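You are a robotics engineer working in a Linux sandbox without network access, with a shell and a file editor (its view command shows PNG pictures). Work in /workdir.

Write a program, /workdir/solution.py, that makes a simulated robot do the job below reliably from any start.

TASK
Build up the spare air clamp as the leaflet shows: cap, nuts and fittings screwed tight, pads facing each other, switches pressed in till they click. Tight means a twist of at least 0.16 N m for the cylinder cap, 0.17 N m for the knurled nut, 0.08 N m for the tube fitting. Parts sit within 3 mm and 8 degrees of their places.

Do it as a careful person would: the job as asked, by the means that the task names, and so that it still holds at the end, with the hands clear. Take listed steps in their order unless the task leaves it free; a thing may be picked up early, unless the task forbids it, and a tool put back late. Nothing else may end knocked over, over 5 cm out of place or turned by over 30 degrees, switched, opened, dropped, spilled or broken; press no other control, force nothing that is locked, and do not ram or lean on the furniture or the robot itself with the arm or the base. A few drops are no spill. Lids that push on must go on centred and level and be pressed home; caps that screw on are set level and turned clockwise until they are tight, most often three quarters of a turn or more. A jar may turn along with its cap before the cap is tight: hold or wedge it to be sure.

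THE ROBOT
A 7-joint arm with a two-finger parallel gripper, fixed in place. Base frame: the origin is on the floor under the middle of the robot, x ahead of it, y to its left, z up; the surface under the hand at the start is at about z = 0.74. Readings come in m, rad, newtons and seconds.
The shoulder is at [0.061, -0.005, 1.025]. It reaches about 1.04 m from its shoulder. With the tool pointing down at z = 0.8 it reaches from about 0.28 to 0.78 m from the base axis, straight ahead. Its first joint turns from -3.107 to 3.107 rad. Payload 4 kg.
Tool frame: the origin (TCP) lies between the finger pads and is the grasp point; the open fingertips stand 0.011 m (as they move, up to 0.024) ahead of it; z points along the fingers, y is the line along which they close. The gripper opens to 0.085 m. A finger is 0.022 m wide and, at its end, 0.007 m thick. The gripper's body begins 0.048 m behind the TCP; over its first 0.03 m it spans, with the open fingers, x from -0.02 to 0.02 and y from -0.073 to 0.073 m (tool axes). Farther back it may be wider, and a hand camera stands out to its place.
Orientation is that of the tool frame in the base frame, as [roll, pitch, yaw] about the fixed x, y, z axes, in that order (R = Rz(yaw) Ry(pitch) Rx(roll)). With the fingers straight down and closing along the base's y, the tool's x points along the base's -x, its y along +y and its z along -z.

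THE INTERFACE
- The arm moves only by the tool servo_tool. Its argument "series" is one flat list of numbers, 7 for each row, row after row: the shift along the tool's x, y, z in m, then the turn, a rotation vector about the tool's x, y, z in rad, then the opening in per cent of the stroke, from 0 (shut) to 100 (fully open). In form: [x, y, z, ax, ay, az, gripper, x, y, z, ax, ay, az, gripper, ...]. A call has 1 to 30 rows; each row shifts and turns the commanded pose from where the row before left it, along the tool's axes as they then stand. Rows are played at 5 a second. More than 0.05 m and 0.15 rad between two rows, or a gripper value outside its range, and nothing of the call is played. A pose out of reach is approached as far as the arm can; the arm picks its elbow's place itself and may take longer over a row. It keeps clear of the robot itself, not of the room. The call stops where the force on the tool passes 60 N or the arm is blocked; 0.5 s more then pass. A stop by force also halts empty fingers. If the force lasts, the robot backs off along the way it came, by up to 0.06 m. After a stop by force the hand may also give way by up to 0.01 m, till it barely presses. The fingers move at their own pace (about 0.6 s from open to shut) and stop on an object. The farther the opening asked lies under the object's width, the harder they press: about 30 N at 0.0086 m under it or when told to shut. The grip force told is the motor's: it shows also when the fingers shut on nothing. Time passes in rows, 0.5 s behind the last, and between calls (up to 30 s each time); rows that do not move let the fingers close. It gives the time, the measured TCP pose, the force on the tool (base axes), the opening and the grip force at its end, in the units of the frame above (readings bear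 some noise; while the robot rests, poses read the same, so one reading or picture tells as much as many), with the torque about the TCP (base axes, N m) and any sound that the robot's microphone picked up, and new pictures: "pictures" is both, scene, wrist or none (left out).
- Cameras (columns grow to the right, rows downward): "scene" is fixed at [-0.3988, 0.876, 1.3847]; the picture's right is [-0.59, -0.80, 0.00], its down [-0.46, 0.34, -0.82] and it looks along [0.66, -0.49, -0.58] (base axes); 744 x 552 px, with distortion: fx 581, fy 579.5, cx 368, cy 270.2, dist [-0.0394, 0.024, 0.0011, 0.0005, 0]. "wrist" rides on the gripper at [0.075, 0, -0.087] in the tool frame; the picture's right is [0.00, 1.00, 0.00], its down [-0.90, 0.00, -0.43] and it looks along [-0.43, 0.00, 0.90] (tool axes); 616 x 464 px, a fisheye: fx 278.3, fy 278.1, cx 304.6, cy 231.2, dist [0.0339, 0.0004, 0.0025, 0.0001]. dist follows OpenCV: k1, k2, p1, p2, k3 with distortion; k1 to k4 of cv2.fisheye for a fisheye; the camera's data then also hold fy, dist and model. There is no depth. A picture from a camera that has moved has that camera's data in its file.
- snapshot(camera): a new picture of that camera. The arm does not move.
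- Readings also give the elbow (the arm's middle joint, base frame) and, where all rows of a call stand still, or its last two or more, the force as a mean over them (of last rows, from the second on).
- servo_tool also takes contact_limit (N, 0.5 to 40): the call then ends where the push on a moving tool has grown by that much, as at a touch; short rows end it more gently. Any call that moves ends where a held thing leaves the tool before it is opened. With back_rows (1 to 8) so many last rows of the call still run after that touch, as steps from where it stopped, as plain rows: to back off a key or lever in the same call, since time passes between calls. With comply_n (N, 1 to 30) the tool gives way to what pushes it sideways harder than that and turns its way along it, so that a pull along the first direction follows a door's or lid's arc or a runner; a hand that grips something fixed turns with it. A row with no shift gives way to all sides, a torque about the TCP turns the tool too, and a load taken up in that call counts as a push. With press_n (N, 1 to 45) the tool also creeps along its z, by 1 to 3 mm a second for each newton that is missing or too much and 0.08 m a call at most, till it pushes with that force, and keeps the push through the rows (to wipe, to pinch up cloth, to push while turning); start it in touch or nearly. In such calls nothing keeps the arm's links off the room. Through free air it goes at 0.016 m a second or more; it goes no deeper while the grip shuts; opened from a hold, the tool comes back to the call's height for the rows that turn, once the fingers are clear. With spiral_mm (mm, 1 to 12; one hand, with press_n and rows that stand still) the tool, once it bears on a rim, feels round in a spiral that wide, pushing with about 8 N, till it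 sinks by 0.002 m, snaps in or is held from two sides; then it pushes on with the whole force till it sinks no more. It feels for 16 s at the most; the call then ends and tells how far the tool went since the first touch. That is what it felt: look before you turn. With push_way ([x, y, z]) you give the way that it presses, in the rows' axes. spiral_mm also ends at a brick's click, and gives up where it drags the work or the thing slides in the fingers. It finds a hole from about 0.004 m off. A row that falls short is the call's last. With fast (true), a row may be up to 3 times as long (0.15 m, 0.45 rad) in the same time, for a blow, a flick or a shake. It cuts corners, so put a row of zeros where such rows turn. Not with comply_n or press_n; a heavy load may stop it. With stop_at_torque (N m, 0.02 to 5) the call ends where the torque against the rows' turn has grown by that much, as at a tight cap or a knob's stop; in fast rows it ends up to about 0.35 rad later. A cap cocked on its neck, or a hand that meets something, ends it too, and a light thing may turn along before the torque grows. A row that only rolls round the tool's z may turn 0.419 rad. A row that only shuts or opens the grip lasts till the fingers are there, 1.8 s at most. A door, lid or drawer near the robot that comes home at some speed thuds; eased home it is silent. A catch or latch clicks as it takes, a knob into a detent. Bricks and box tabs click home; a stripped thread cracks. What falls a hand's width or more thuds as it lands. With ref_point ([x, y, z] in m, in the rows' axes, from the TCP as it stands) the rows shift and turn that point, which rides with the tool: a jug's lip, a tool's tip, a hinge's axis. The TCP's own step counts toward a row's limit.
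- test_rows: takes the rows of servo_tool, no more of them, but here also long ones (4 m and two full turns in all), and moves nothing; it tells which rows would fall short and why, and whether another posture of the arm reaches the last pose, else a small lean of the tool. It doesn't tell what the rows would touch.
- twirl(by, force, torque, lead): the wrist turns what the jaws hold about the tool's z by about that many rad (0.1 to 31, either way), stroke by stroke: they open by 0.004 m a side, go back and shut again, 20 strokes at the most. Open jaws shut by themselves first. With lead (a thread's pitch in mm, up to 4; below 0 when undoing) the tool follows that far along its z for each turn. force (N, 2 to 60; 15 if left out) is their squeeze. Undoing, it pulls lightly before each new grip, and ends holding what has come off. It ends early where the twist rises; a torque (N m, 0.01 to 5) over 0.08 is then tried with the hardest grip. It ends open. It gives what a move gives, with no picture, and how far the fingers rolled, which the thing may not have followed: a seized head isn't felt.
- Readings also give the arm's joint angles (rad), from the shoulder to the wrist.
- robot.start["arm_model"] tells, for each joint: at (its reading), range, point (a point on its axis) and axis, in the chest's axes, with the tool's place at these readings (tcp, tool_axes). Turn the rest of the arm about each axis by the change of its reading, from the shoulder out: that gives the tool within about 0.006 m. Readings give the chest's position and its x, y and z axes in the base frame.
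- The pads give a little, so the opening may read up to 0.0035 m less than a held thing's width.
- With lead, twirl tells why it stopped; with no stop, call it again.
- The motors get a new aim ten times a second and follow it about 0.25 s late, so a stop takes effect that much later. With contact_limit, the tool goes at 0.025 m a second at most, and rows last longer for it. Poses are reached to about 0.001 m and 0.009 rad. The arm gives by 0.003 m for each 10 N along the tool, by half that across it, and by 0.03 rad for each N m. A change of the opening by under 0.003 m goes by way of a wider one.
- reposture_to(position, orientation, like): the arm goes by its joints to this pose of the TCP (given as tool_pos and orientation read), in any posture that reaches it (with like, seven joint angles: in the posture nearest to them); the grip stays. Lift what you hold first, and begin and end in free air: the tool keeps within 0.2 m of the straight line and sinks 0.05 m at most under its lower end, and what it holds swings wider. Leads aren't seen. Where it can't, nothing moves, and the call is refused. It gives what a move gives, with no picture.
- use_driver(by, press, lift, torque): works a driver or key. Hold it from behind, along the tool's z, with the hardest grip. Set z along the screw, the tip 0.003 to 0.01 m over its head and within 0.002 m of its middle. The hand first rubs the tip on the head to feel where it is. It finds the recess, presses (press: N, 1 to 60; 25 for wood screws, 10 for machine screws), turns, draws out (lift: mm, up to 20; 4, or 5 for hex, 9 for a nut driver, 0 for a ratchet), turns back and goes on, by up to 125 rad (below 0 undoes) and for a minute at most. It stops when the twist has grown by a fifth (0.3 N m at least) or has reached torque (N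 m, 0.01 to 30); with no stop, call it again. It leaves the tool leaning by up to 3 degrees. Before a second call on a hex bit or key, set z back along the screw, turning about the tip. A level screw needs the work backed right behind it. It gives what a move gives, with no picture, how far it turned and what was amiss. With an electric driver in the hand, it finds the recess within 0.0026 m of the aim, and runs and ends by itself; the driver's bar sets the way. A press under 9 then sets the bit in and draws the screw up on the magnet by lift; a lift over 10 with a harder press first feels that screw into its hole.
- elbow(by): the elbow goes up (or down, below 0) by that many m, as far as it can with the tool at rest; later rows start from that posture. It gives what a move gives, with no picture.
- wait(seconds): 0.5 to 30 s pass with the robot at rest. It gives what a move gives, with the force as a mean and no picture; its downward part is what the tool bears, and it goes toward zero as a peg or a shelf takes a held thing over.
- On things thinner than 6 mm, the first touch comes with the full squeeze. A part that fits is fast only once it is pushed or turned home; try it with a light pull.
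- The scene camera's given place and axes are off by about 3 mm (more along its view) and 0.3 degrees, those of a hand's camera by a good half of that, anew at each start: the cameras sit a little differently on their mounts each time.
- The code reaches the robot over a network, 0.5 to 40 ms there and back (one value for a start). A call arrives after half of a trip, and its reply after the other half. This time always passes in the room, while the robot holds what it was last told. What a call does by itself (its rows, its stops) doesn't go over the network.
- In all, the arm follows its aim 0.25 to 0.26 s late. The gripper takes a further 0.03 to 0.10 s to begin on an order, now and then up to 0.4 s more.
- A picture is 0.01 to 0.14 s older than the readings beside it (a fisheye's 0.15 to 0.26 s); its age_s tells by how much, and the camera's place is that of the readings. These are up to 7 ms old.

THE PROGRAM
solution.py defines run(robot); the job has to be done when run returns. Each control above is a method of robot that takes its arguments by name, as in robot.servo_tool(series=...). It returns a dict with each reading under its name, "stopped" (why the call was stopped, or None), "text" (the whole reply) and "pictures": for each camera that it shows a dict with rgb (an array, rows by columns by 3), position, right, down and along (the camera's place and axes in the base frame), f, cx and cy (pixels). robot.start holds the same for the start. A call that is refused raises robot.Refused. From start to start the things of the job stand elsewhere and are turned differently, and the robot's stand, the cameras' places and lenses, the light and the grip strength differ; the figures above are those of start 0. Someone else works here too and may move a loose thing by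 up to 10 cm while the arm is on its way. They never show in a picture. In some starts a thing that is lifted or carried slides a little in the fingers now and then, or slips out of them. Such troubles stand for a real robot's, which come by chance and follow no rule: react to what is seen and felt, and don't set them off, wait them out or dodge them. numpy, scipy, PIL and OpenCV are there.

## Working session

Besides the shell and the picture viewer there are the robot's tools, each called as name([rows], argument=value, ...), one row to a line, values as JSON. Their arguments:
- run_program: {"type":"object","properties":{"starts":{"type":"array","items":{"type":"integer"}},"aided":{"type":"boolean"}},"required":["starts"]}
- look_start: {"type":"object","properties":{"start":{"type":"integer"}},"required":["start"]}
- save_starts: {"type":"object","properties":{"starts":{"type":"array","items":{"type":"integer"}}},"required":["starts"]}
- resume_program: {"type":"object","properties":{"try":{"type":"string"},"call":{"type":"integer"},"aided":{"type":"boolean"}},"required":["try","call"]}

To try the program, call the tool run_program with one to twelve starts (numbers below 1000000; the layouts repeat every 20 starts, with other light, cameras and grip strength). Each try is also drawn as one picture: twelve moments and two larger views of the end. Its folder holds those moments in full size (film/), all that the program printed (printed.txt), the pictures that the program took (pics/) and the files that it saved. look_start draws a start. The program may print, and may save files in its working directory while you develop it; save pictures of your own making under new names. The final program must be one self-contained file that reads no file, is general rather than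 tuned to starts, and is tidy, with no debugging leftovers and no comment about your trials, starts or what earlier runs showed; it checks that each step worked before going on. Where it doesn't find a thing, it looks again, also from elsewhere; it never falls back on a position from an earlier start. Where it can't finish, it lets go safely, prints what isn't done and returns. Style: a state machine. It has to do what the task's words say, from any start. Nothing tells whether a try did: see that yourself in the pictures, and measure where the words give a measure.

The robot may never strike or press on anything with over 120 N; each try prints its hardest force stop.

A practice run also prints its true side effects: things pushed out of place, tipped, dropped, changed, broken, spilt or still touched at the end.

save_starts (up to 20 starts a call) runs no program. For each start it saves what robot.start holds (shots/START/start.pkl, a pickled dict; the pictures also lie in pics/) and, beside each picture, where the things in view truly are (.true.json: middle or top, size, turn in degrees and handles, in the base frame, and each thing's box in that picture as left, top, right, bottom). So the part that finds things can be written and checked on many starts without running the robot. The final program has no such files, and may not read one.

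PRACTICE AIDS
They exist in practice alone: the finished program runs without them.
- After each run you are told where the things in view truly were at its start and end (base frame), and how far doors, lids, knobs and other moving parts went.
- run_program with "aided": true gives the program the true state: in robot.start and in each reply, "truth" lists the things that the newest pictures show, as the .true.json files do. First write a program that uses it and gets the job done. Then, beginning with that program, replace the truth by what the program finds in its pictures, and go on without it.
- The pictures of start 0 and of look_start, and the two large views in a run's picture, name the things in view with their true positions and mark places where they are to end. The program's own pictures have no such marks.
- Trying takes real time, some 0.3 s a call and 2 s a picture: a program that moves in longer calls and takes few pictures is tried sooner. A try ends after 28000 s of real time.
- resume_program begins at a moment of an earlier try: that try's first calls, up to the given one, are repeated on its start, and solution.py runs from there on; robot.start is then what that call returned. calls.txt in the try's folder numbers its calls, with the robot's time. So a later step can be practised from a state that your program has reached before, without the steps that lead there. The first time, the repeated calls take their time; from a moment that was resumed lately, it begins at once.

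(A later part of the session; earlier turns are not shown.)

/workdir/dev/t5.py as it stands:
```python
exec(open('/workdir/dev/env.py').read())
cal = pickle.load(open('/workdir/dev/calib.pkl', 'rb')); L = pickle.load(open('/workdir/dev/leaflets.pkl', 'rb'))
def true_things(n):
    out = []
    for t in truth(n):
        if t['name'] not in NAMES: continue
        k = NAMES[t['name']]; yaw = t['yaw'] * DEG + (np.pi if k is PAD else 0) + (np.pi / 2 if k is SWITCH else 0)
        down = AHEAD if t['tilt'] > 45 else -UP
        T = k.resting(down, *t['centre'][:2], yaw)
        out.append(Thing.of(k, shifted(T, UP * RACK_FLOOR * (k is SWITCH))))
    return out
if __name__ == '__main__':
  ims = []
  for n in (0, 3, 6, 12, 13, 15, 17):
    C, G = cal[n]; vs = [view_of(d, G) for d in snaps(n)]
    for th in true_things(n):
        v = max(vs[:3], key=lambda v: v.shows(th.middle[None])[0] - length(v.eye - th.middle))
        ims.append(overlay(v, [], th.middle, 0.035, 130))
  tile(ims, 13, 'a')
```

```bash
cd /workdir; cat src/p2_view.py src/p4_arm.py
```

```text
# ---------------------------------------------------------------- pictures

def place_of(picture):
    axes = np.stack([picture['right'], picture['down'], picture['along']], 1)
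    return pose(picture['position'], Rotation.from_matrix(axes).as_matrix())


class View:
    """A picture with its camera's pose (place). The hand, if it is in the picture, is left out."""

    def __init__(self, picture, place, own_hand=None):
        self.rgb = np.asarray(picture['rgb'], np.float32)
        self.place = place
        self.focal = np.array([picture['f'], picture.get('fy', picture['f'])])
        self.centre = np.array([picture['cx'], picture['cy']])
        self.dist = np.asarray(picture.get('dist', np.zeros(5)), float)
        self.fisheye = picture.get('model') == 'fisheye'
        self.usable = np.zeros(self.rgb.shape[:2], np.uint8)
        self.usable[3:-3, 3:-3] = 1
        if self.fisheye:
            rows, columns = np.indices(self.usable.shape)
            self.usable[np.hypot(columns - self.centre[0], rows - self.centre[1]) > 1.08 * self.focal[0]] = 0
        if own_hand:
            self.leave_out(own_hand)

    @property
    def eye(self):
        return self.place[:3, 3]

    def corrected(self, mount):
        view = copy(self)
        view.place = self.place @ mount
        return view

    def leave_out(self, body):
        """Marks the pixels that the boxes of the body cover."""
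        covered = np.zeros_like(self.usable)
        for box in body.shape.boxes:
            points = np.stack(np.meshgrid(*np.linspace(box[:, 0], box[:, 1], 4).T), -1).reshape(-1, 3)
            local = apply(inverse(self.place) @ body.pose, points)
            if local[:, 2].min() > 0 and box[0, 0] < 0 < box[0, 1]:
                cv2.fillConvexPoly(covered, cv2.convexHull(np.round(self.lens(local)).astype(np.int32)), 1)
        self.usable[cv2.dilate(covered, np.ones((3, 3), np.uint8)) > 0] = 0

    def lens(self, local):
        x, y, z = local[..., 0], local[..., 1], local[..., 2]
        k = self.dist
        if self.fisheye:
            r = np.hypot(x, y) + 1e-12
            t = np.arctan2(r, z)
            t2 = t * t
            scale = t * (1 + t2 * (k[0] + t2 * (k[1] + t2 * (k[2] + t2 * k[3])))) / r
            return np.stack([x * scale, y * scale], -1) * self.focal + self.centre
        z = np.maximum(z, 1e-3)
        x, y = np.clip(x / z, -2, 2), np.clip(y / z, -2, 2)
        r2 = np.minimum(x * x + y * y, 2.0)
        scale = 1 + r2 * (k[0] + r2 * (k[1] + r2 * k[4]))
        return np.stack([x * scale + 2 * k[2] * x * y + k[3] * (r2 + 2 * x * x),
                         y * scale + 2 * k[3] * x * y + k[2] * (r2 + 2 * y * y)], -1) * self.focal + self.centre

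    def project(self, points):
        return self.lens((points - self.eye) @ self.place[:3, :3])

    def sample(self, image, pixels):
        pixels = pixels.astype(np.float32)
        return cv2.remap(image, pixels[..., 0], pixels[..., 1], cv2.INTER_LINEAR)

    def shows(self, points):
        return self.sample(self.usable, self.project(points)[None])[0] > 0

    def edges(self, pixels, normals, reach):
        """For each pixel, how far along its normal the nearest clear edge lies, and that edge's strength."""
        steps = np.arange(-np.ceil(reach * 2) - 3, np.ceil(reach * 2) + 4) / 2
        line = pixels[:, None] + steps[None, :, None] * normals[:, None]
        side = normals[:, None, ::-1] * (1, -1)
        profile = sum(self.sample(self.rgb, line + k * side) for k in (-0.9, 0, 0.9)) / 3
        profile = (profile[:, :-2] + 2 * profile[:, 1:-1] + profile[:, 2:]) / 4
        slope = length(profile[:, 2:] - profile[:, :-2])
        before, here, after = slope[:, :-2], slope[:, 1:-1], slope[:, 2:]
        peak = (here >= before) & (here > after)
        best = np.argmax(peak * np.sqrt(here) * np.exp(-0.5 * (steps[3:-3] / (0.7 * reach)) ** 2), 1)
        before, here, after, peak = (a[np.arange(len(best)), best] for a in (before, here, after, peak))
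        fine = 0.25 * (before - after) / np.minimum(before - 2 * here + after, -1e-6)
        return steps[3:-3][best] + np.clip(fine, -0.25, 0.25), here * peak

    def match(self, shape, T, reach, cover):
        """Pairs the shape's visible edges with the picture's: points, normals, places along these, weights."""
        if not self.shows(apply(T, shape.corners)).any():
            return None
        points, tangents, trust = shape.outline(apply(inverse(T), self.eye))
        world = apply(T, points)
        keep = (trust > 0) & self.shows(world)
        ray = unit(apply(T, shape.middle) - self.eye)
        for other in cover:
            if length(np.cross(other.middle - self.eye, ray)) < shape.radius + other.shape.radius:
                back = inverse(other.pose)
                keep[keep] = ~other.shape.hides(apply(back, world[keep]), apply(back, self.eye))
        if keep.sum() < 8:
            return None
        pixels = self.project(world[keep])
        normals = unit(self.project(world[keep] + 1e-4 * tangents[keep] @ T[:3, :3].T) - pixels)[:, ::-1] * (1, -1)
        offset, strength = self.edges(pixels, normals, reach)
        weight = np.clip((strength - 3) / 12, 0, 1) * trust[keep]
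        return points[keep], normals, (pixels * normals).sum(1) + offset, weight, trust[keep]


def adjust(views, shape, model, spread, reaches, cover=()):
    """Fits the numbers q of model(q) -> (pose of the shape, correction of the camera) to the edges in the views.

    spread tells how far each number is expected from 0, reaches how far edges are sought in each round, in pixels.
    Returns q and the share of the edges that were found.
    """
    spread = np.asarray(spread, float)
    q = np.zeros(len(spread))

    def misses(numbers, pairs):
        T, mount = model(numbers)
        return np.concatenate([places - (view.lens(apply(inverse(view.place @ mount) @ T, points)) * normals).sum(1)
                               for view, (points, normals, places, _, _) in pairs])

    for reach in reaches:
        T, mount = model(q)
        pairs = [(view, view.corrected(mount).match(shape, T, reach, cover)) for view in views]
        pairs = [pair for pair in pairs if pair[1]]
        if not pairs:
            return q, 0.0
        miss = misses(q, pairs)
        slopes = np.stack([(miss - misses(q + nudge, pairs)) / 1e-5 for nudge in 1e-5 * np.eye(len(q))], 1)
        weight, trust = (np.concatenate([match[i] for _, match in pairs]) for i in (3, 4))
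        change = np.zeros(len(q))
        for _ in range(4):
            w = weight / (1 + ((miss - slopes @ change) / (0.3 * reach)) ** 2) ** 2
            change = np.linalg.solve(slopes.T * w @ slopes + np.diag(spread ** -2.0),
                                     slopes.T @ (w * miss) - q / spread ** 2)
        q += change
    return q, float(weight @ (np.abs(miss - slopes @ change) < 0.7) / trust.sum())


def settle(views, thing, cover=(), reaches=(4, 3, 2, 1.5, 1.2)):
    """The thing, shifted and turned on its support to where its edges are seen, scored by the share found."""
    def model(q):
        return shifted(turned(thing.pose, UP * q[2], thing.middle), (q[0], q[1], 0)), pose()

    spin = 1e-6 if thing.kind.round and abs(thing.down[2]) > 0.99 else 0.1
    q, share = adjust(views, thing.shape, model, (5 * MM, 5 * MM, spin), reaches, cover)
    return Thing.of(thing.kind, model(q)[0], share)



def polish(views, thing, cover):
    """Settles the thing anew from poses nearby, unless nearly all of its edges are found already."""
    nudges = [flat(*(2.5 * MM * way)) for way in (AHEAD, -AHEAD, LEFT, -LEFT)]
    starts = [nudge @ thing.pose for nudge in nudges]
    if not (thing.kind.round and thing.upright):
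        starts += [turned(thing.pose, UP * s * 2.5 * MM / thing.shape.radius, thing.middle) for s in SIDES]
    for T in starts:
        if thing.score > 0.7:
            break
        thing = max(thing, settle(views, Thing.of(thing.kind, T), cover, (2.5, 2, 1.5, 1.2)), key=lambda fit: fit.score)
    return thing

# ---------------------------------------------------------------- the arm

SHOULDER = np.array([0.061, -0.005, 1.025])
UPPER_ARM, FOREARM, HAND = 0.4208, 0.3143, 0.3095
STROKE = 0.085
ROLL_LIMIT = 2.7


def facing(heading, lean=0.0):
    """The axes of a tool that points down, leaning towards the heading, which is the way its camera looks."""
    return turn(UP * heading) @ turn(-LEFT * lean) @ POSE_DOWN


def tilt_and_heading(T):
    tilt = swing(-UP, T[:3, 2])
    return tilt, yaw_of(turn(-tilt) @ T[:3, :3] @ POSE_DOWN)


def azimuth(position):
    return np.arctan2(position[1] - SHOULDER[1], position[0] - SHOULDER[0])


def posture(T):
    """With the elbow up: how far the wrist is from the shoulder and from its axis, its bend and its roll."""
    wrist = T[:3, 3] - HAND * T[:3, 2] - SHOULDER
    span, radius = length(wrist), length(wrist[:2])
    cosine = (span ** 2 + FOREARM ** 2 - UPPER_ARM ** 2) / (2 * span * FOREARM)
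    slope = np.arctan2(wrist[2], radius) - np.arccos(np.clip(cosine, -1, 1))
    forearm = np.array([*(np.cos(slope) * wrist[:2] / radius), np.sin(slope)])
    hinge = np.cross(forearm, T[:3, 2])
    return span, radius, np.arccos(forearm @ T[:3, 2]), np.arctan2(hinge @ T[:3, 0], -hinge @ T[:3, 1])


def reachable(T):
    span, radius, bend, roll = posture(T)
    return 0.3 < span < 0.715 and radius > 0.25 and 0.35 < bend < 1.93 and abs(roll) < ROLL_LIMIT


def between(A, B, step, roll=None):
    """Poses from A to B, a row apart: straight, or round the robot if the wrist's roll at A is given."""
    (tilt_a, heading_a), (tilt_b, heading_b) = tilt_and_heading(A), tilt_and_heading(B)
    a, b = A[:3, 3], B[:3, 3]
    spin, sweep = wrap(heading_b - heading_a), 0.0
    if roll is not None:
        sweep = wrap(azimuth(b) - azimuth(a))
        spin += 2 * np.pi * round((posture(B)[3] - roll + sweep - spin) / (2 * np.pi))
    b = SHOULDER + turn(-UP * sweep) @ (b - SHOULDER)
    way = np.hypot(length(b - a), sweep * max(length((a - SHOULDER)[:2]), length((b - SHOULDER)[:2])))
    count = max(1, int(np.ceil(max(way / step, (abs(spin) + length(tilt_b - tilt_a)) / 0.145) - 0.01)))
    return [pose(SHOULDER + turn(UP * sweep * u) @ (a + u * (b - a) - SHOULDER),
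                 turn(tilt_a + u * (tilt_b - tilt_a)) @ facing(heading_a + u * spin))
            for u in np.arange(1, count + 1) / count]


class Arm:
    """Keeps the last readings, the commanded pose (aim) and the commanded opening (width)."""

    def __init__(self, robot):
        self.robot = robot
        self.reply = robot.start
        self.aim = self.tool
        self.width = min(self.opening, STROKE)
        self.camera = inverse(self.tool) @ place_of(robot.start['pictures']['wrist'])

    @property
    def tool(self):
        return pose(self.reply['tool_pos'], Rotation.from_euler('xyz', self.reply['orientation']).as_matrix())

    @property
    def opening(self):
        return self.reply['opening']

    @property
    def roll(self):
        """The wrist's roll as posture tells it, in the turn where the last joint stands."""
        joint = self.reply['joint angles'][6]
        return joint + wrap(posture(self.aim)[3] - joint)

    def play(self, steps, **options):
        """Runs through (pose, width) steps. Tells whether it got to the end."""
        for first in range(0, len(steps), 30):
            chunk = steps[first:first + 30]
            poses = [self.aim] + [T for T, _ in chunk]
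            series = []
            for A, (B, width) in zip(poses, chunk):
                move = inverse(A) @ B
                series += [*move[:3, 3], *turn_of(move[:3, :3]), np.clip(100 * width / STROKE, 0, 100)]
            self.reply = self.robot.servo_tool(series=[float(x) for x in series], pictures='none', **options)
            self.aim, self.width = chunk[-1]
            if self.reply['stopped'] or 'out of reach' in self.reply['text']:
                self.aim = self.halted(poses)
                return False
        return True

    def halted(self, poses):
        """The commanded pose after a stop: as far along the rows as the tool got."""
        here = self.tool[:3, 3]
        options = []
        for A, B in zip(poses, poses[1:]):
            way = B[:3, 3] - A[:3, 3]
            options.append(shifted(A, way * np.clip((here - A[:3, 3]) @ way / (way @ way + 1e-12), 0, 1)))
        aim = min(options, key=lambda T: length(T[:3, 3] - here))
        astray = length(aim[:3, 3] - here) > 4 * MM or length(turn_of(aim[:3, :3].T @ self.tool[:3, :3])) > 0.04
        return self.tool if astray else aim

    def follow(self, poses, width=None, **options):
        return self.play([(T, self.width if width is None else width) for T in poses], **options)

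    def move(self, target, step=20 * MM, **options):
        return self.follow(between(self.aim, target, step), **options)

    def shift(self, by, step=20 * MM, **options):
        return self.move(shifted(self.aim, by), step, **options)

    def grip(self, width):
        self.follow([self.aim], width)

    def look(self, camera='wrist'):
        if camera == 'scene':
            picture = self.robot.snapshot(camera=camera)['pictures'][camera]
            return View(picture, place_of(picture))
        self.reply = self.robot.wait(seconds=0.5)
        picture = self.robot.snapshot(camera=camera)['pictures'][camera]
        return View(picture, self.tool @ self.camera, hand(self.tool, self.opening))

    def unfold(self):
        """Brings a shoulder that leans backward into the usual posture, high above the bench."""
        if self.reply['joint angles'][1] >= 0:
            return
        bearing = azimuth(self.aim[:3, 3])
        high = SHOULDER + turn(UP * bearing) @ (0.33, 0, 0.1)
        self.move(pose(high, self.aim[:3, :3]), 45 * MM)
        target = pose(high, facing(bearing + np.pi / 2))
        try:
            self.reply = self.robot.reposture_to(
                position=high.tolist(), orientation=Rotation.from_matrix(target[:3, :3]).as_euler('xyz').tolist(),
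                like=[bearing, 0.15, 0, 1.5, 0, 1.5, posture(target)[3]])
            self.aim = target
        except self.robot.Refused:
            pass
```

```bash
cd /workdir; cat src/p3_find.py; cat dev/env.py dev/t7.py dev/s1.py
```

```text
# ---------------------------------------------------------------- finding things

NEUTRAL = np.array([0.13, 0.09], np.float32)
HUES = {'brass': (-76 * DEG, 0.38), 'blue': (126 * DEG, 0.26), 'red': (-4 * DEG, 0.3)}
SEEDS = (('white', 10 * MM, 0.35), ('grey', 10 * MM, 0.4), ('brass', 7 * MM, 0.2), ('blue', 4 * MM, 0.1),
         ('black', 4 * MM, 0.2), ('wire', 5 * MM, 0.25))
DULL = ('grey', 'white', 'black', 'steel', 'wire')


def tint_of(rgb):
    log = np.log(rgb + 8)
    return log[..., (0, 2)] - log[..., 1:2]


def mat_tint(view):
    """The greenest of the tints that are common in the picture."""
    tints = tint_of(cv2.GaussianBlur(view.rgb, (0, 0), 1))[(view.usable > 0) & (view.rgb[..., 1] > 50)]
    counts = cv2.GaussianBlur(np.histogram2d(*tints.T, bins=100, range=[(-0.5, 0.5)] * 2)[0], (0, 0), 1.5)
    return ((min(peaks(counts, 7, 0.1 * counts.max()), key=sum)[::-1] + 0.5) / 100 - 0.5).astype(np.float32)


class Plan:
    """A view laid out on the table around a point, with maps from -1 to 1 of the evidence for each colour."""

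    def __init__(self, view, centre, half, cell):
        self.view, self.cell = view, cell
        self.origin = np.asarray(centre[:2]) - half
        size = int(2 * half / cell)
        rows, columns = np.indices((size, size), np.float32)
        pixels = view.project(np.dstack([self.place(np.dstack([columns, rows])), np.full(rows.shape, TABLE)]))
        rgb = view.sample(view.rgb, pixels)
        self.known = view.sample(view.usable, pixels) > 0
        tint = tint_of(cv2.GaussianBlur(rgb, (0, 0), 0.6)) - mat_tint(view)
        light = np.log(rgb[..., 1] + 8)
        plain = ((length(tint) < 0.06) & self.known).astype(np.float32)
        box, usual = (int(0.1 / cell),) * 2, (light * plain).sum() / (plain.sum() + 1e-6)
        light -= (cv2.blur(light * plain, box) + 0.01 * usual) / (cv2.blur(plain, box) + 0.01)
        hue = tint - NEUTRAL
        strength, angle = length(hue), np.arctan2(hue[..., 1], hue[..., 0])
        maps = {name: ramp(strength * (np.abs(wrap(angle - at)) < 0.6), 0.45 * full, full)
                for name, (at, full) in HUES.items()}
        dull = -np.maximum.reduce(list(maps.values()))
        glare = (light > 0.2) & (tint[..., 0] > 0.07)
        maps['brass'] = np.maximum(maps['brass'], glare - 1.0)
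        pale = ramp(tint @ NEUTRAL / (NEUTRAL @ NEUTRAL), 0.25, 0.7)
        other = np.maximum(pale, ramp(-light, 0.35, 0.7))
        rough = np.sqrt(cv2.GaussianBlur((light - cv2.GaussianBlur(light, (0, 0), 1.5)) ** 2, (0, 0), 1.5))
        maps['grey'] = np.minimum(other, dull)
        maps['white'] = np.minimum(pale, ramp(light, -0.5, -0.05))
        maps['black'] = np.minimum(ramp(-light, 0.35, 0.8), dull)
        maps['steel'] = 0.4 * np.maximum(other, 0)
        filled = cv2.morphologyEx(maps['grey'], cv2.MORPH_CLOSE, np.ones((round(7 * MM / cell),) * 2))
        maps['wire'] = np.minimum(ramp(rough, 0.01, 0.04), np.maximum(filled, 0))
        self.maps = {name: np.where(self.known, value, 0).astype(np.float32) for name, value in maps.items()}
        self.mat = self.known & (other < 0) & (dull > 0) & (length(tint) < 0.12)

    def place(self, cells):
        return self.origin + cells * self.cell

    def cells(self, points):
        """Where points in space show on the plan."""
        eye = self.view.eye
        stretch = (eye[2] - TABLE) / np.maximum(eye[2] - points[..., 2:], 5 * MM)
        return (eye[:2] + (points[..., :2] - eye[:2]) * stretch - self.origin) / self.cell

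    def paint(self, body, size, corner=(0, 0), fine=1):
        """The body's solids, numbered from 1, on a piece of the plan that begins at the cell corner."""
        canvas = np.zeros(np.multiply(size, fine), np.uint8)
        points = apply(body.pose, body.shape.corners)
        outlines = np.round(8 * (fine * (self.cells(points) - corner) + fine // 2)).astype(np.int32)
        for i in np.argsort(-length(apply(body.pose, body.shape.centres) - self.view.eye)):
            cv2.fillConvexPoly(canvas, cv2.convexHull(outlines[body.shape.owners == i]), int(i + 1), shift=3)
        return canvas[fine // 2::fine, fine // 2::fine]

    def shadow(self, body, grow=0.0):
        kernel = np.ones((2 * round(grow / self.cell) + 1,) * 2, np.uint8)
        return cv2.dilate(self.paint(body, self.known.shape), kernel) > 0

    def explain(self, body):
        """Takes the body's own colours out of the evidence; others may stand in front of it or behind."""
        near, under = np.nonzero(self.shadow(body, 2.5 * MM)), np.nonzero(self.shadow(body))
        for name, evidence in self.maps.items():
            evidence[under] = np.maximum(evidence[under], 0)
            if name in (*body.shape.colours, *DULL) and not (name == 'black' and body.shape is RACK.shape):
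                evidence[near] = np.minimum(evidence[near], 0)

    def blot(self, region):
        self.known &= ~region
        for evidence in self.maps.values():
            evidence[region] = 0

    def confine(self, outline):
        """Leaves out what lies beyond the outline, but for the bright tops of things that stand at its edge."""
        outside = cv2.fillConvexPoly(np.ones(self.known.shape, np.uint8),
                                     np.round((outline - self.origin) / self.cell).astype(np.int32), 0)
        beyond = cv2.distanceTransform(cv2.dilate(outside, np.ones((3, 3), np.uint8)), cv2.DIST_L2, 3) * self.cell
        self.blot(beyond > 40 * MM)
        for name in DULL:
            self.maps[name][beyond > 0] = 0

    def support(self, body, slack):
        """The evidence for the body at each shift of up to slack cells, and how much there could be."""
        corners = self.cells(apply(body.pose, body.shape.corners))
        low, high = np.floor(corners.min(0)).astype(int) - 1, np.ceil(corners.max(0)).astype(int) + 2
        total = np.zeros((2 * slack + 1,) * 2, np.float32)
        window = np.s_[low[1] - slack:high[1] + slack, low[0] - slack:high[0] + slack]
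        if (low < slack).any() or (high > len(self.known) - slack).any() or not self.known[window].any():
            return total, 0
        solids = self.paint(body, (high - low)[::-1], low, 3)
        known = self.known[low[1]:high[1], low[0]:high[0]]
        most = 0
        for colour in set(body.shape.colours):
            stencil = np.array([0] + [own == colour for own in body.shape.colours], np.float32)[solids]
            total += cv2.matchTemplate(self.maps[colour][window], stencil, cv2.TM_CCORR)
            most += stencil[known].sum() * (0.3 if colour == 'steel' else 1)
        return total, most


def slide(plans, thing, slack):
    """The thing, shifted by up to slack to where the plans hold the most evidence for it, and scored by that."""
    cell = plans[0].cell
    slack = round(slack / cell)
    _, score, _, at = cv2.minMaxLoc(sum(plan.support(thing, slack)[0] for plan in plans))
    return Thing.of(thing.kind, shifted(thing.pose, (*(np.array(at) - slack) * cell, 0)), score)


def backing(plans, thing):
    """The evidence for the thing where it is, and the most that there could be, both in square mm."""
    supports = [plan.support(thing, 0) for plan in plans]
    area = (plans[0].cell / MM) ** 2
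    return area * sum(total.item() for total, _ in supports), area * sum(most for _, most in supports)


def peaks(image, apart, least):
    """The (column, row) of the local maxima over least, the highest first."""
    found = np.argwhere((image == cv2.dilate(image, np.ones((apart, apart)))) & (image > least))
    return found[np.argsort(-image[tuple(found.T)])][:, ::-1]


def find_clamp(view):
    """The clamp body, which is the large grey thing with the mat all round it, or None."""
    plan = Plan(view, (0, 0), 1.1, 4 * MM)
    grey, mat = plan.maps['grey'], plan.mat.astype(np.float32)
    island = cv2.blur(grey, (33, 33)) + 2 * cv2.blur(mat, (91, 91))
    island[cv2.blur(grey, (33, 33)) < 0.6] = 0
    found = []
    for spot in plan.place(peaks(island, 31, 1.2)[:3]):
        guesses = [slide([plan], Thing.of(CLAMP, CLAMP.resting(-UP, *spot, yaw)), 60 * MM)
                   for yaw in np.arange(0, 360, 10) * DEG]
        found += [settle([view], guess, reaches=(8, 6, 5, 4, 3, 2, 1.5))
                  for guess in sorted(guesses, key=lambda guess: -guess.score)[:8]]
    return max((clamp for clamp in found if clamp.score > 0.3), key=lambda clamp: clamp.score, default=None)


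def calibrate(views, clamp):
    """The clamp's pose and the correction of the hand camera's place, both from the clamp's edges in the views."""
    def model(q):
        return clamp.pose @ flat(q[0], q[1], 0, q[2]), pose(q[3:6], turn(q[6:]))

    guesses = [Thing.of(CLAMP, clamp.pose @ flat(x, y, 0)) for x, y in product(np.linspace(-10, 10, 5) * MM, repeat=2)]
    clamp = max((settle(views[-1:], guess, reaches=(4, 3, 2)) for guess in guesses), key=lambda found: found.score)
    spread = (10 * MM, 10 * MM, 0.05) + (2 * MM,) * 3 + (0.004,) * 3
    q, share = adjust(views, CLAMP.shape, model, spread, (8, 6, 5, 4, 3, 2, 1.5, 1.2, 1.2))
    T, mount = model(q)
    return Thing.of(CLAMP, T, share), mount


def find_leaflet(plans, clamp):
    """The leaflet, from the straight line at which the mat ends behind the clamp, or None."""
    mat = np.any([plan.mat for plan in plans], 0).astype(np.float32)
    ahead, aside = np.meshgrid(np.arange(60, 320, 2) * MM, np.arange(-440, 440, 4) * MM)
    best, leaflet = 0.5, None
    for yaw in np.arange(-12, 13) * DEG:
        frame = clamp.pose @ flat(0, 0, 0, yaw)
        cells = plans[0].cells(apply(frame, np.dstack([ahead, aside, 0 * ahead]))).astype(np.float32)
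        strip = cv2.blur(cv2.remap(mat, cells, None, cv2.INTER_LINEAR), (3, 1))
        ends = cv2.blur(np.roll(strip, 2, 1) - np.roll(strip, -2, 1), (1, 105)) - ahead
        _, score, _, (column, row) = cv2.minMaxLoc(ends[:, :-4])
        if score > best:
            foot = pose((ahead[row, column] - 2 * MM, aside[row, column], 0), turn(LEFT * LEAFLET_LEAN))
            best, leaflet = score, Body(LEAFLET, frame @ foot)
    return leaflet


def guesses_at(plans, kind, spot, floor, rests):
    """For each of these ways to rest, the most likely poses of the kind near the spot."""
    plans = sorted(plans, key=lambda plan: length(plan.view.eye[:2] - spot) - plan.view.shows(np.array([(*spot, TABLE)]))[0])[:2]
    guesses = []
    for down in rests:
        arc = 2 * np.pi / (kind.spins if abs(down[2]) > 0.99 else 1)
        tries = [slide(plans, Thing.of(kind, shifted(kind.resting(down, *spot, yaw), UP * floor)), 24 * MM)
                 for yaw in np.arange(0, arc, min(20 * DEG, 10 * MM / kind.shape.radius))]
        scores = np.array([guess.score for guess in tries])
        tops = (scores >= np.roll(scores, 1)) & (scores >= np.roll(scores, -1)) & (scores > 0.7 * scores.max())
        guesses += [slide(plans, tries[i], 0.7 * kind.shape.radius) for i in np.flatnonzero(tops & (scores > 0))]
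    return guesses


def likeness(plans, thing):
    """The share of its outline that has the right colours, and the area of that in square mm."""
    evidence, most = backing(plans, thing)
    return evidence / max(most, 0.3 * (thing.shape.radius / MM) ** 2), evidence


def identify(plans, kinds, spot, known):
    """What stands at the spot, or None. Other ways to rest are tried unless it is plainly upright."""
    racks = [body for body in known if body.shape is RACK.shape]
    floor = RACK_FLOOR * (SWITCH in kinds and Body(SWITCH.shape, flat(*spot, TABLE)).gap(racks) < 12 * MM)
    fits = []
    for ways in (np.s_[:1], np.s_[1:]):
        rated = [(guess, *likeness(plans, guess))
                 for kind in kinds for guess in guesses_at(plans, kind, spot, floor, kind.rests[ways])]
        most = max([area for _, _, area in rated] + [area for _, _, area in fits], default=0)
        settled = [settle([plan.view for plan in plans], guess, known)
                   for guess, share, area in rated if share > 0.15 and area > 0.6 * most]
        fits += [(fit, *likeness(plans, fit)) for fit in settled]
        best = max(fits, key=lambda fit: fit[0].score + 0.15 * fit[0].upright + 0.5 * fit[2] / most, default=None)
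        if DEBUG: print('    ', spot.round(2), [(f.kind.name, f.down.round(1).tolist(), round(a, 2), round(b), round(f.score, 2)) for f, a, b in fits])
        if best and best[0].score > 0.6 and best[1] > 0.5:
            break
    if best is None or best[1] < 0.15:
        return None
    thing = polish([plan.view for plan in plans], best[0], known)
    return thing if thing.score > 0.3 else None


def find_things(plans, wanted, known):
    """Things of the wanted kinds among the known bodies, each kind as often as it is listed at the most."""
    found, cell = [], plans[0].cell
    for colour, size, least in SEEDS:
        kinds = [kind for kind in (RACK, *PARTS) if kind.colour == colour]
        tried = np.zeros(plans[0].known.shape, np.uint8)
        for _ in range(10):
            sure = [thing.kind for thing in found if thing.score > 0.55]
            if all(sure.count(kind) >= wanted.count(kind) for kind in kinds):
                break
            evidence = [np.maximum(plan.maps[colour], 0) * (tried == 0) for plan in plans]
            _, heat, _, at = cv2.minMaxLoc(np.max([cv2.GaussianBlur(one, (0, 0), size / cell) for one in evidence], 0))
            if heat < least:
                break
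            thing = identify(plans, kinds, plans[0].place(np.array(at)), [*known, *found])
            cv2.circle(tried, at, round((size + 8 * MM) / cell), 1, -1)
            if thing:
                found.append(thing)
                for plan in plans:
                    plan.explain(thing)
    found.sort(key=lambda thing: -thing.score)
    return [thing for kind in dict.fromkeys(wanted)
            for thing in [thing for thing in found if thing.kind is kind][:wanted.count(kind)]]


def lay_out(views, centre, half, cell, mat, leaflet, known):
    """Plans of the views with all left out that lies off the mat, on the leaflet or on a known body."""
    plans = [Plan(view, centre, half, cell) for view in views]
    for plan in plans:
        plan.confine(mat)
        if leaflet:
            plan.blot(plan.shadow(leaflet, 3 * MM))
        for body in known:
            plan.explain(body)
    return plans


def mat_outline(plans, clamp, wide):
    """The corners of the green mat that the things stand on, as far as it lies within wide of the clamp's sides."""
    mat = cv2.morphologyEx(np.any([plan.mat for plan in plans], 0).astype(np.uint8), cv2.MORPH_OPEN, np.ones((5, 5)))
    contours, _ = cv2.findContours(mat, cv2.RETR_EXTERNAL, cv2.CHAIN_APPROX_SIMPLE)
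    outline = plans[0].place(cv2.convexHull(max(contours, key=cv2.contourArea))[:, 0])
    band = apply(clamp.pose, [(-1, -wide, 0), (1, -wide, 0), (1, wide, 0), (-1, wide, 0)])[:, :2]
    return cv2.intersectConvexConvex(np.float32(outline / MM), np.float32(band / MM))[1][:, 0] * MM
DEBUG = False
import glob, json, pickle, time, sys
exec('\n'.join(open(f).read() for f in sorted(glob.glob('/workdir/src/p*.py'))))
sys.path.insert(0, '/workdir/dev')
from util import load, tile, virt
np.set_printoptions(precision=2, suppress=True, linewidth=200)
NAMES = {'brass piston': PISTON, 'piston spring': SPRING, 'cylinder cap': CAP, 'clamp jaw': JAW, 'knurled nut': NUT, 'grip pad': PAD, 'tube fitting': FITTING, 'reed switch': SWITCH}
def start(n): return pickle.load(open(f'/workdir/shots/{n}/start.pkl', 'rb'))
def truth(n):
    out = []
    for c in ('scene', 'wrist'):
        for t in json.load(open(f'/workdir/shots/{n}/pics/000_{c}.true.json'))['things']:
            if not any(t['name'] == o['name'] and t.get('centre') == o.get('centre') for o in out): out.append(t)
    return out
def overlay(view, bodies, centre=None, half=None, n=500, scale=1):
    im = np.clip(view.rgb[..., ::-1], 0, 255).astype(np.uint8).copy()
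    if centre is None:
        im = cv2.resize(im, None, fx=scale, fy=scale, interpolation=cv2.INTER_CUBIC)
        pr = lambda P: (view.project(P) + 0.5) * scale - 0.5
    else:
        c = np.array(centre, float); z = unit(c - view.eye); x = view.place[:3, 0]; x = unit(x - z * (x @ z)); y = np.cross(z, x); D = length(c - view.eye)
        u, v = np.meshgrid(np.linspace(-half, half, n), np.linspace(-half, half, n))
        uv = view.project(c + u[..., None] * x + v[..., None] * y).astype(np.float32)
        im = cv2.remap(im, uv[..., 0], uv[..., 1], cv2.INTER_CUBIC)
        def pr(P):
            d = P - view.eye; return (np.stack([d @ x, d @ y], -1) * (D / (d @ z))[:, None] / half + 1) * (n - 1) / 2
    for b in bodies:
        pts, _, tr = b.shape.outline(apply(inverse(b.pose), view.eye))
        for p in pr(apply(b.pose, pts[tr > 0])):
            if np.abs(p).max() < 5000: cv2.circle(im, (int(round(p[0])), int(round(p[1]))), 0, (255, 0, 255), -1)
    return im
def snaps(n):
    return load(f'01[78]_start{n}/') if False else [pickle.load(open(f, 'rb')) for f in sorted(glob.glob(f'/workdir/runs/01[78]_start{n}/snap*.pkl'))]
def tool_of(r): return pose(r['tool_pos'], Rotation.from_euler('xyz', r['orientation']).as_matrix())
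def camera0(n): s = start(n); return inverse(tool_of(s)) @ place_of(s['pictures']['wrist'])
def view_of(d, camera=None): return View(d, place_of(d) if camera is None else d['tool'] @ camera, hand(d['tool'], d['opening']))
__name__ = 'x'
exec(open('/workdir/dev/t5.py').read())
def compare(found, T):
    out = []; rest = list(found)
    for th in T:
        c = [f for f in rest if f.kind is th.kind and length(f.middle - th.middle) < 0.012]
        if not c: out.append(f'MISS {th.kind.name}'); continue
        f = c[0]; rest.remove(f); e = length(f.middle - th.middle) * 1000
        a = wrap((yaw_of(f.pose) - yaw_of(th.pose)) * th.kind.spins) / th.kind.spins / DEG if th.upright and not th.kind.round else 0
        if f.down @ th.down < 0.99: out.append(f'REST {th.kind.name}')
        elif e > 1.6 or abs(a) > 4: out.append(f'{th.kind.name} {e:.1f}mm {a:.0f}deg')
    return out + [f'FALSE {f.kind.name} {f.middle.round(2)} {f.score:.2f}' for f in rest]
if 'only' not in globals():
  DEBUG = len(sys.argv) > 2
  for n in eval(sys.argv[1]):
    C, G = cal[n]; clamp = Thing.of(CLAMP, C); vs = [view_of(d, G) for d in snaps(n)][:5]; t = time.time()
    lf = Body(LEAFLET, L[n]); mat = mat_outline([Plan(v, C[:2, 3], 0.46, 3 * MM) for v in vs], clamp, 0.37)
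    plans = lay_out(vs, C[:2, 3], 0.46, 2 * MM, mat, lf, [clamp])
    found = find_things(plans, [RACK] + [k for k in PARTS for _ in k.seats], [clamp])
    rack = [f for f in found if f.kind is RACK]; found = [f for f in found if f.kind is not RACK]
    print(n, [(apply(inverse(C), r.middle) * 1000).round() for r in rack], compare(found, true_things(n)), round(time.time() - t, 1), {k.name[-6:]: round(min([f.score for f in found if f.kind is k] + [9]), 2) for k in PARTS})
import pickle
def lookout(spot, heading, height, lean=0.0):
    """camera height above the spot"""
    R = facing(heading, lean)
    T = pose(spot + UP * height - R @ (0.075, 0, -0.087), R)
    side = turn(UP * azimuth(spot)) @ LEFT
    for tilt in sorted(np.arange(-40, 41, 4), key=abs):
        X = turned(T, side * tilt * DEG, spot)
        if reachable(X) and posture(X)[0] < 0.69: return X, tilt
    return None, None
def run(robot):
    arm = Arm(robot)
    clamp = find_clamp(View(robot.start['pictures']['scene']))
    arm.unfold(); print(arm.reply['joint angles'], arm.reply['t'])
    n = 0
    for x, y, h, z in [(0.03, -0.24, 180, 0.36), (0.03, 0, 180, 0.36), (0.03, 0.24, 180, 0.36), (-0.02, 0.04, -90, 0.25), (-0.02, -0.04, 90, 0.25), (0.05, 0, 180, 0.22)]:
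        T, tilt = lookout(apply(clamp.pose, (x, y, 0)), yaw_of(clamp.pose) + h * DEG, z)
        if T is None: print('none', x, y, h); continue
        ok = arm.follow(between(arm.aim, T, 0.045, arm.roll), STROKE)
        arm.reply = robot.wait(seconds=0.5)
        r = robot.snapshot(camera='wrist'); d = dict(r['pictures']['wrist']); d.update(tool=arm.tool, opening=arm.opening, truth=r.get('truth'))
        pickle.dump(d, open(f'snap{n:03d}.pkl', 'wb')); n += 1
        print(ok, tilt, arm.reply['t'], np.round(posture(T), 2), arm.reply['joint angles'], np.round((arm.tool - T)[:3, 3] * 1000, 1), round(T[2, 3], 3))
    print('\n' * 3000)
```

```bash
cd /workdir; cat dev/t5.py; cat dev/lab.py; cat show.sh; ls dev runs | head -120
```

```text
exec(open('/workdir/dev/env.py').read())
cal = pickle.load(open('/workdir/dev/calib.pkl', 'rb')); L = pickle.load(open('/workdir/dev/leaflets.pkl', 'rb'))
def true_things(n):
    out = []
    for t in truth(n):
        if t['name'] not in NAMES: continue
        k = NAMES[t['name']]; yaw = t['yaw'] * DEG + (np.pi if k is PAD else 0) + (np.pi / 2 if k is SWITCH else 0)
        down = AHEAD if t['tilt'] > 45 else -UP
        T = k.resting(down, *t['centre'][:2], yaw)
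        out.append(Thing.of(k, shifted(T, UP * RACK_FLOOR * (k is SWITCH))))
    return out
if __name__ == '__main__':
  ims = []
  for n in (0, 3, 6, 12, 13, 15, 17):
    C, G = cal[n]; vs = [view_of(d, G) for d in snaps(n)]
    for th in true_things(n):
        v = max(vs[:3], key=lambda v: v.shows(th.middle[None])[0] - length(v.eye - th.middle))
        ims.append(overlay(v, [], th.middle, 0.035, 130))
  tile(ims, 13, 'a')
import pickle
np.set_printoptions(precision=2, suppress=True, linewidth=200)
CAM_P = np.array([0.075, 0, -0.087])
FLIP = np.diag([-1.0, 1.0, -1.0])
SH = np.array([0.061, -0.005, 1.025])
def down(heading, lean=0.0):
    return turn((0, 0, heading)) @ turn((0, -lean, 0)) @ FLIP
def tip(w):
    return np.interp(w, [0, 0.026, 0.04, 0.051, 0.07, 0.085], [0.0239, 0.0237, 0.0225, 0.0208, 0.0163, 0.0109])
def split(R):
    axis = np.cross(-UP, R[:, 2]); tilt = unit(axis) * np.arctan2(np.linalg.norm(axis), -R[2, 2])
    return tilt, yaw_of(turn(-tilt) @ R @ FLIP)
def azim(p): return np.arctan2(p[1] - SH[1], p[0] - SH[0])
class Arm:
    def __init__(s, robot):
        s.robot = robot; s.r = robot.start; s.aim = s.tool; s.g = min(100, s.r['opening'] / 0.00085); s.n = 0
    @property
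    def tool(s): return pose(s.r['tool_pos'], Rotation.from_euler('xyz', s.r['orientation']).as_matrix())
    def path(s, A, B, j7, step):
        (ta, ha), (tb, hb) = split(A[:3, :3]), split(B[:3, :3])
        daz = wrap(azim(B[:3, 3]) - azim(A[:3, 3]))
        j = wrap(j7 + hb - ha - daz); dh = j - j7 + daz
        d = B[:3, 3] - A[:3, 3]
        n = max(1, int(np.ceil(max(np.linalg.norm(d) / step, np.hypot(dh, np.linalg.norm(tb - ta)) / 0.135) - 1e-6)))
        return [pose(A[:3, 3] + d * u, turn(ta + (tb - ta) * u) @ down(ha + dh * u)) for u in np.arange(1, n + 1) / n], j
    def play(s, rows, **k):
        while rows:
            s.r = s.robot.servo_tool(series=[float(x) for r in rows[:30] for x in r], pictures='none', **k); rows = rows[30:]
            if s.r['stopped'] or 'out of reach' in s.r['text']: break
    def extra(s):
        known = ('t:', 'tool_pos', 'orientation', 'ft_', 'opening', 'finger_force', 'joint angles', 'elbow', 'chest', 'joints allow', 'truth')
        return ' | '.join(l for l in s.r['text'].split('\n') if l and not l.startswith(known))[:600]
    def show(s, tag):
        r = s.r; L = inverse(F) @ s.tool
        print(f"{tag:9s} t{r['t']:.0f} p", (L[:3, 3] * 1000).round(1), 'tip', round((L[2, 3] - tip(r['opening'])) * 1000, 1), 'h', round(np.degrees(split(L[:3, :3])[1]), 1), 'e', ((s.tool[:3, 3] - s.aim[:3, 3]) * 1000).round(1), (turn_of(s.tool[:3, :3] @ s.aim[:3, :3].T) * 1000).round(), 'F', r['ft_force'], r['ft_torque'], 'o', r['opening'], r['finger_force'], s.extra())
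    def go(s, *Ts, g=None, step=0.045, rest=0, tag='go', **k):
        if g is not None: s.g = g
        rows = []; A = s.aim; j7 = s.r['joint angles'][6]
        for B in Ts:
            P, j7 = s.path(A, B, j7, step); last = A
            for X in P:
                D = inverse(A) @ X; rows.append([*D[:3, 3], *turn_of(D[:3, :3]), s.g]); A = X
        s.play(rows + [[0] * 6 + [s.g]] * rest, **k)
        s.aim = A
        if s.r['stopped']:
            d = unit(A[:3, 3] - last[:3, 3]); s.aim = pose(last[:3, 3] + d * ((s.tool[:3, 3] - last[:3, 3]) @ d), A[:3, :3])
        s.show(tag)
    def call(s, name, **k):
        s.r = getattr(s.robot, name)(**k); s.show(name); s.aim = s.tool
    def press(s, force, rows=5, tag='press', **k):
        s.play([[0] * 6 + [s.g]] * rows, press_n=force, **k); s.show(tag); s.aim = s.tool
    def grip(s, g, tag='grip'):
        s.g = g; s.play([[0] * 6 + [g]]); s.show(tag)
    def snap(s, cam='wrist', tag=''):
        s.r = s.robot.wait(seconds=0.5)
        r = s.robot.snapshot(camera=cam)
        d = dict(r['pictures'][cam]); d['tool'] = s.tool; d['truth'] = r.get('truth'); d['tag'] = tag; d['opening'] = s.r['opening']; d['joints'] = s.r['joint angles']
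        pickle.dump(d, open(f'snap{s.n:03d}.pkl', 'wb')); s.n += 1
        return d
    def truth(s, name):
        d = s.snap('scene')
        for t in d['truth'] or []:
            if name in t['name'] and 'centre' in t: print('   ', t['name'], (apply(inverse(F), t['centre']) * 1000).round(1), 'yaw', t['yaw'], 'tilt', t['tilt'], t['foot_top_z'])
    def up(s, z=0.93): return pose((*s.aim[:2, 3], z), s.aim[:3, :3])
    def over(s, xy, heading, z, g=None, tag='over', top=0.90):
        s.go(s.up(max(top, s.aim[2, 3])), pose((*xy, top), down(heading)), pose((*xy, z), down(heading)), g=g, rest=1, tag=tag)
    def pick(s, xy, heading, width, tipz, room=0.016):
        z = 0.74 + tipz + tip(width)
        s.over(xy, heading, z + 0.03, g=(width + room) / 0.00085)
        s.go(s.up(z), step=0.005, contact_limit=5, tag='down'); s.grip(0)
        s.go(s.up(z + 0.02), step=0.01, tag='lift')
F = flat(0.5298, 0.2876, 0.74, np.radians(0.13))
def fx(x, y): return apply(F, (x * MM, y * MM, 0))[:2]
def where(a, name, near):
    d = a.snap()
    c = [apply(inverse(F), t['centre']) * 1000 for t in d['truth'] or [] if name in t['name'] and 'centre' in t]
    if not c: print('   none', name); return None
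    ts = [t for t in d['truth'] if name in t['name'] and 'centre' in t]
    i = int(np.argmin([np.linalg.norm(p[:2] - near) for p in c])); print('   ', name, c[i].round(1), ts[i]['yaw'], ts[i]['tilt'], ts[i]['foot_top_z'])
    return c[i]
def align(a, name, xy):
    a.go(shifted(a.aim, -UP * 0.004), step=0.001, tag='creep')
    c = where(a, name, xy)
    if c is not None: a.aim = shifted(a.aim, -np.r_[(np.array(xy) - c[:2]) * MM, 0]); a.goal = None
def roll(a, by, step, lead=0, g=None):
    n = int(np.ceil(abs(by) / step - 1e-6)); return [[0, 0, lead * by / n / 6.283, 0, 0, by / n, a.g if g is None else g]] * n
#!/bin/bash
d=$(ls -d /workdir/runs/${1}* | tail -1); echo $d
grep -v '^$' $d/printed.txt | sed 's/the force on the tool changed by as much as was asked; the commanded pose now lies on the row.s line, as far along as the tool got/TOUCH/' | tail -${2:-70}; tail -1 $d/calls.txt
dev:
arm0.py
base.py
c1.py
calib.pkl
clamps.pkl
core.py
e1.py
e2.py
e3.py
e4.py
e5.py
e6.py
env.py
fix004.pkl
fix006.pkl
fix19.pkl
lab.py
leaflets.pkl
m2.py
m3.py
m4.py
m5.py
measure.py
prof.py
s1.py
t1.py
t2.py
t3.py
t4.py
t5.py
t6.py
t7.py
t8.py
t9.py
util.py

runs:
002_start9
003_start19
004_start19
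005_start0
005_start19
005_start4
005_start5
006_start19
007_start19
008_start19
009_start19
010_start19
011_start19
012_start19
013_start19
014_start19
015_start19
016_start19
017_start0
017_start1
017_start10
017_start11
017_start2
017_start3
017_start4
017_start5
017_start6
017_start7
017_start8
017_start9
018_start12
018_start13
018_start14
018_start15
018_start16
018_start17
018_start18
018_start19
```

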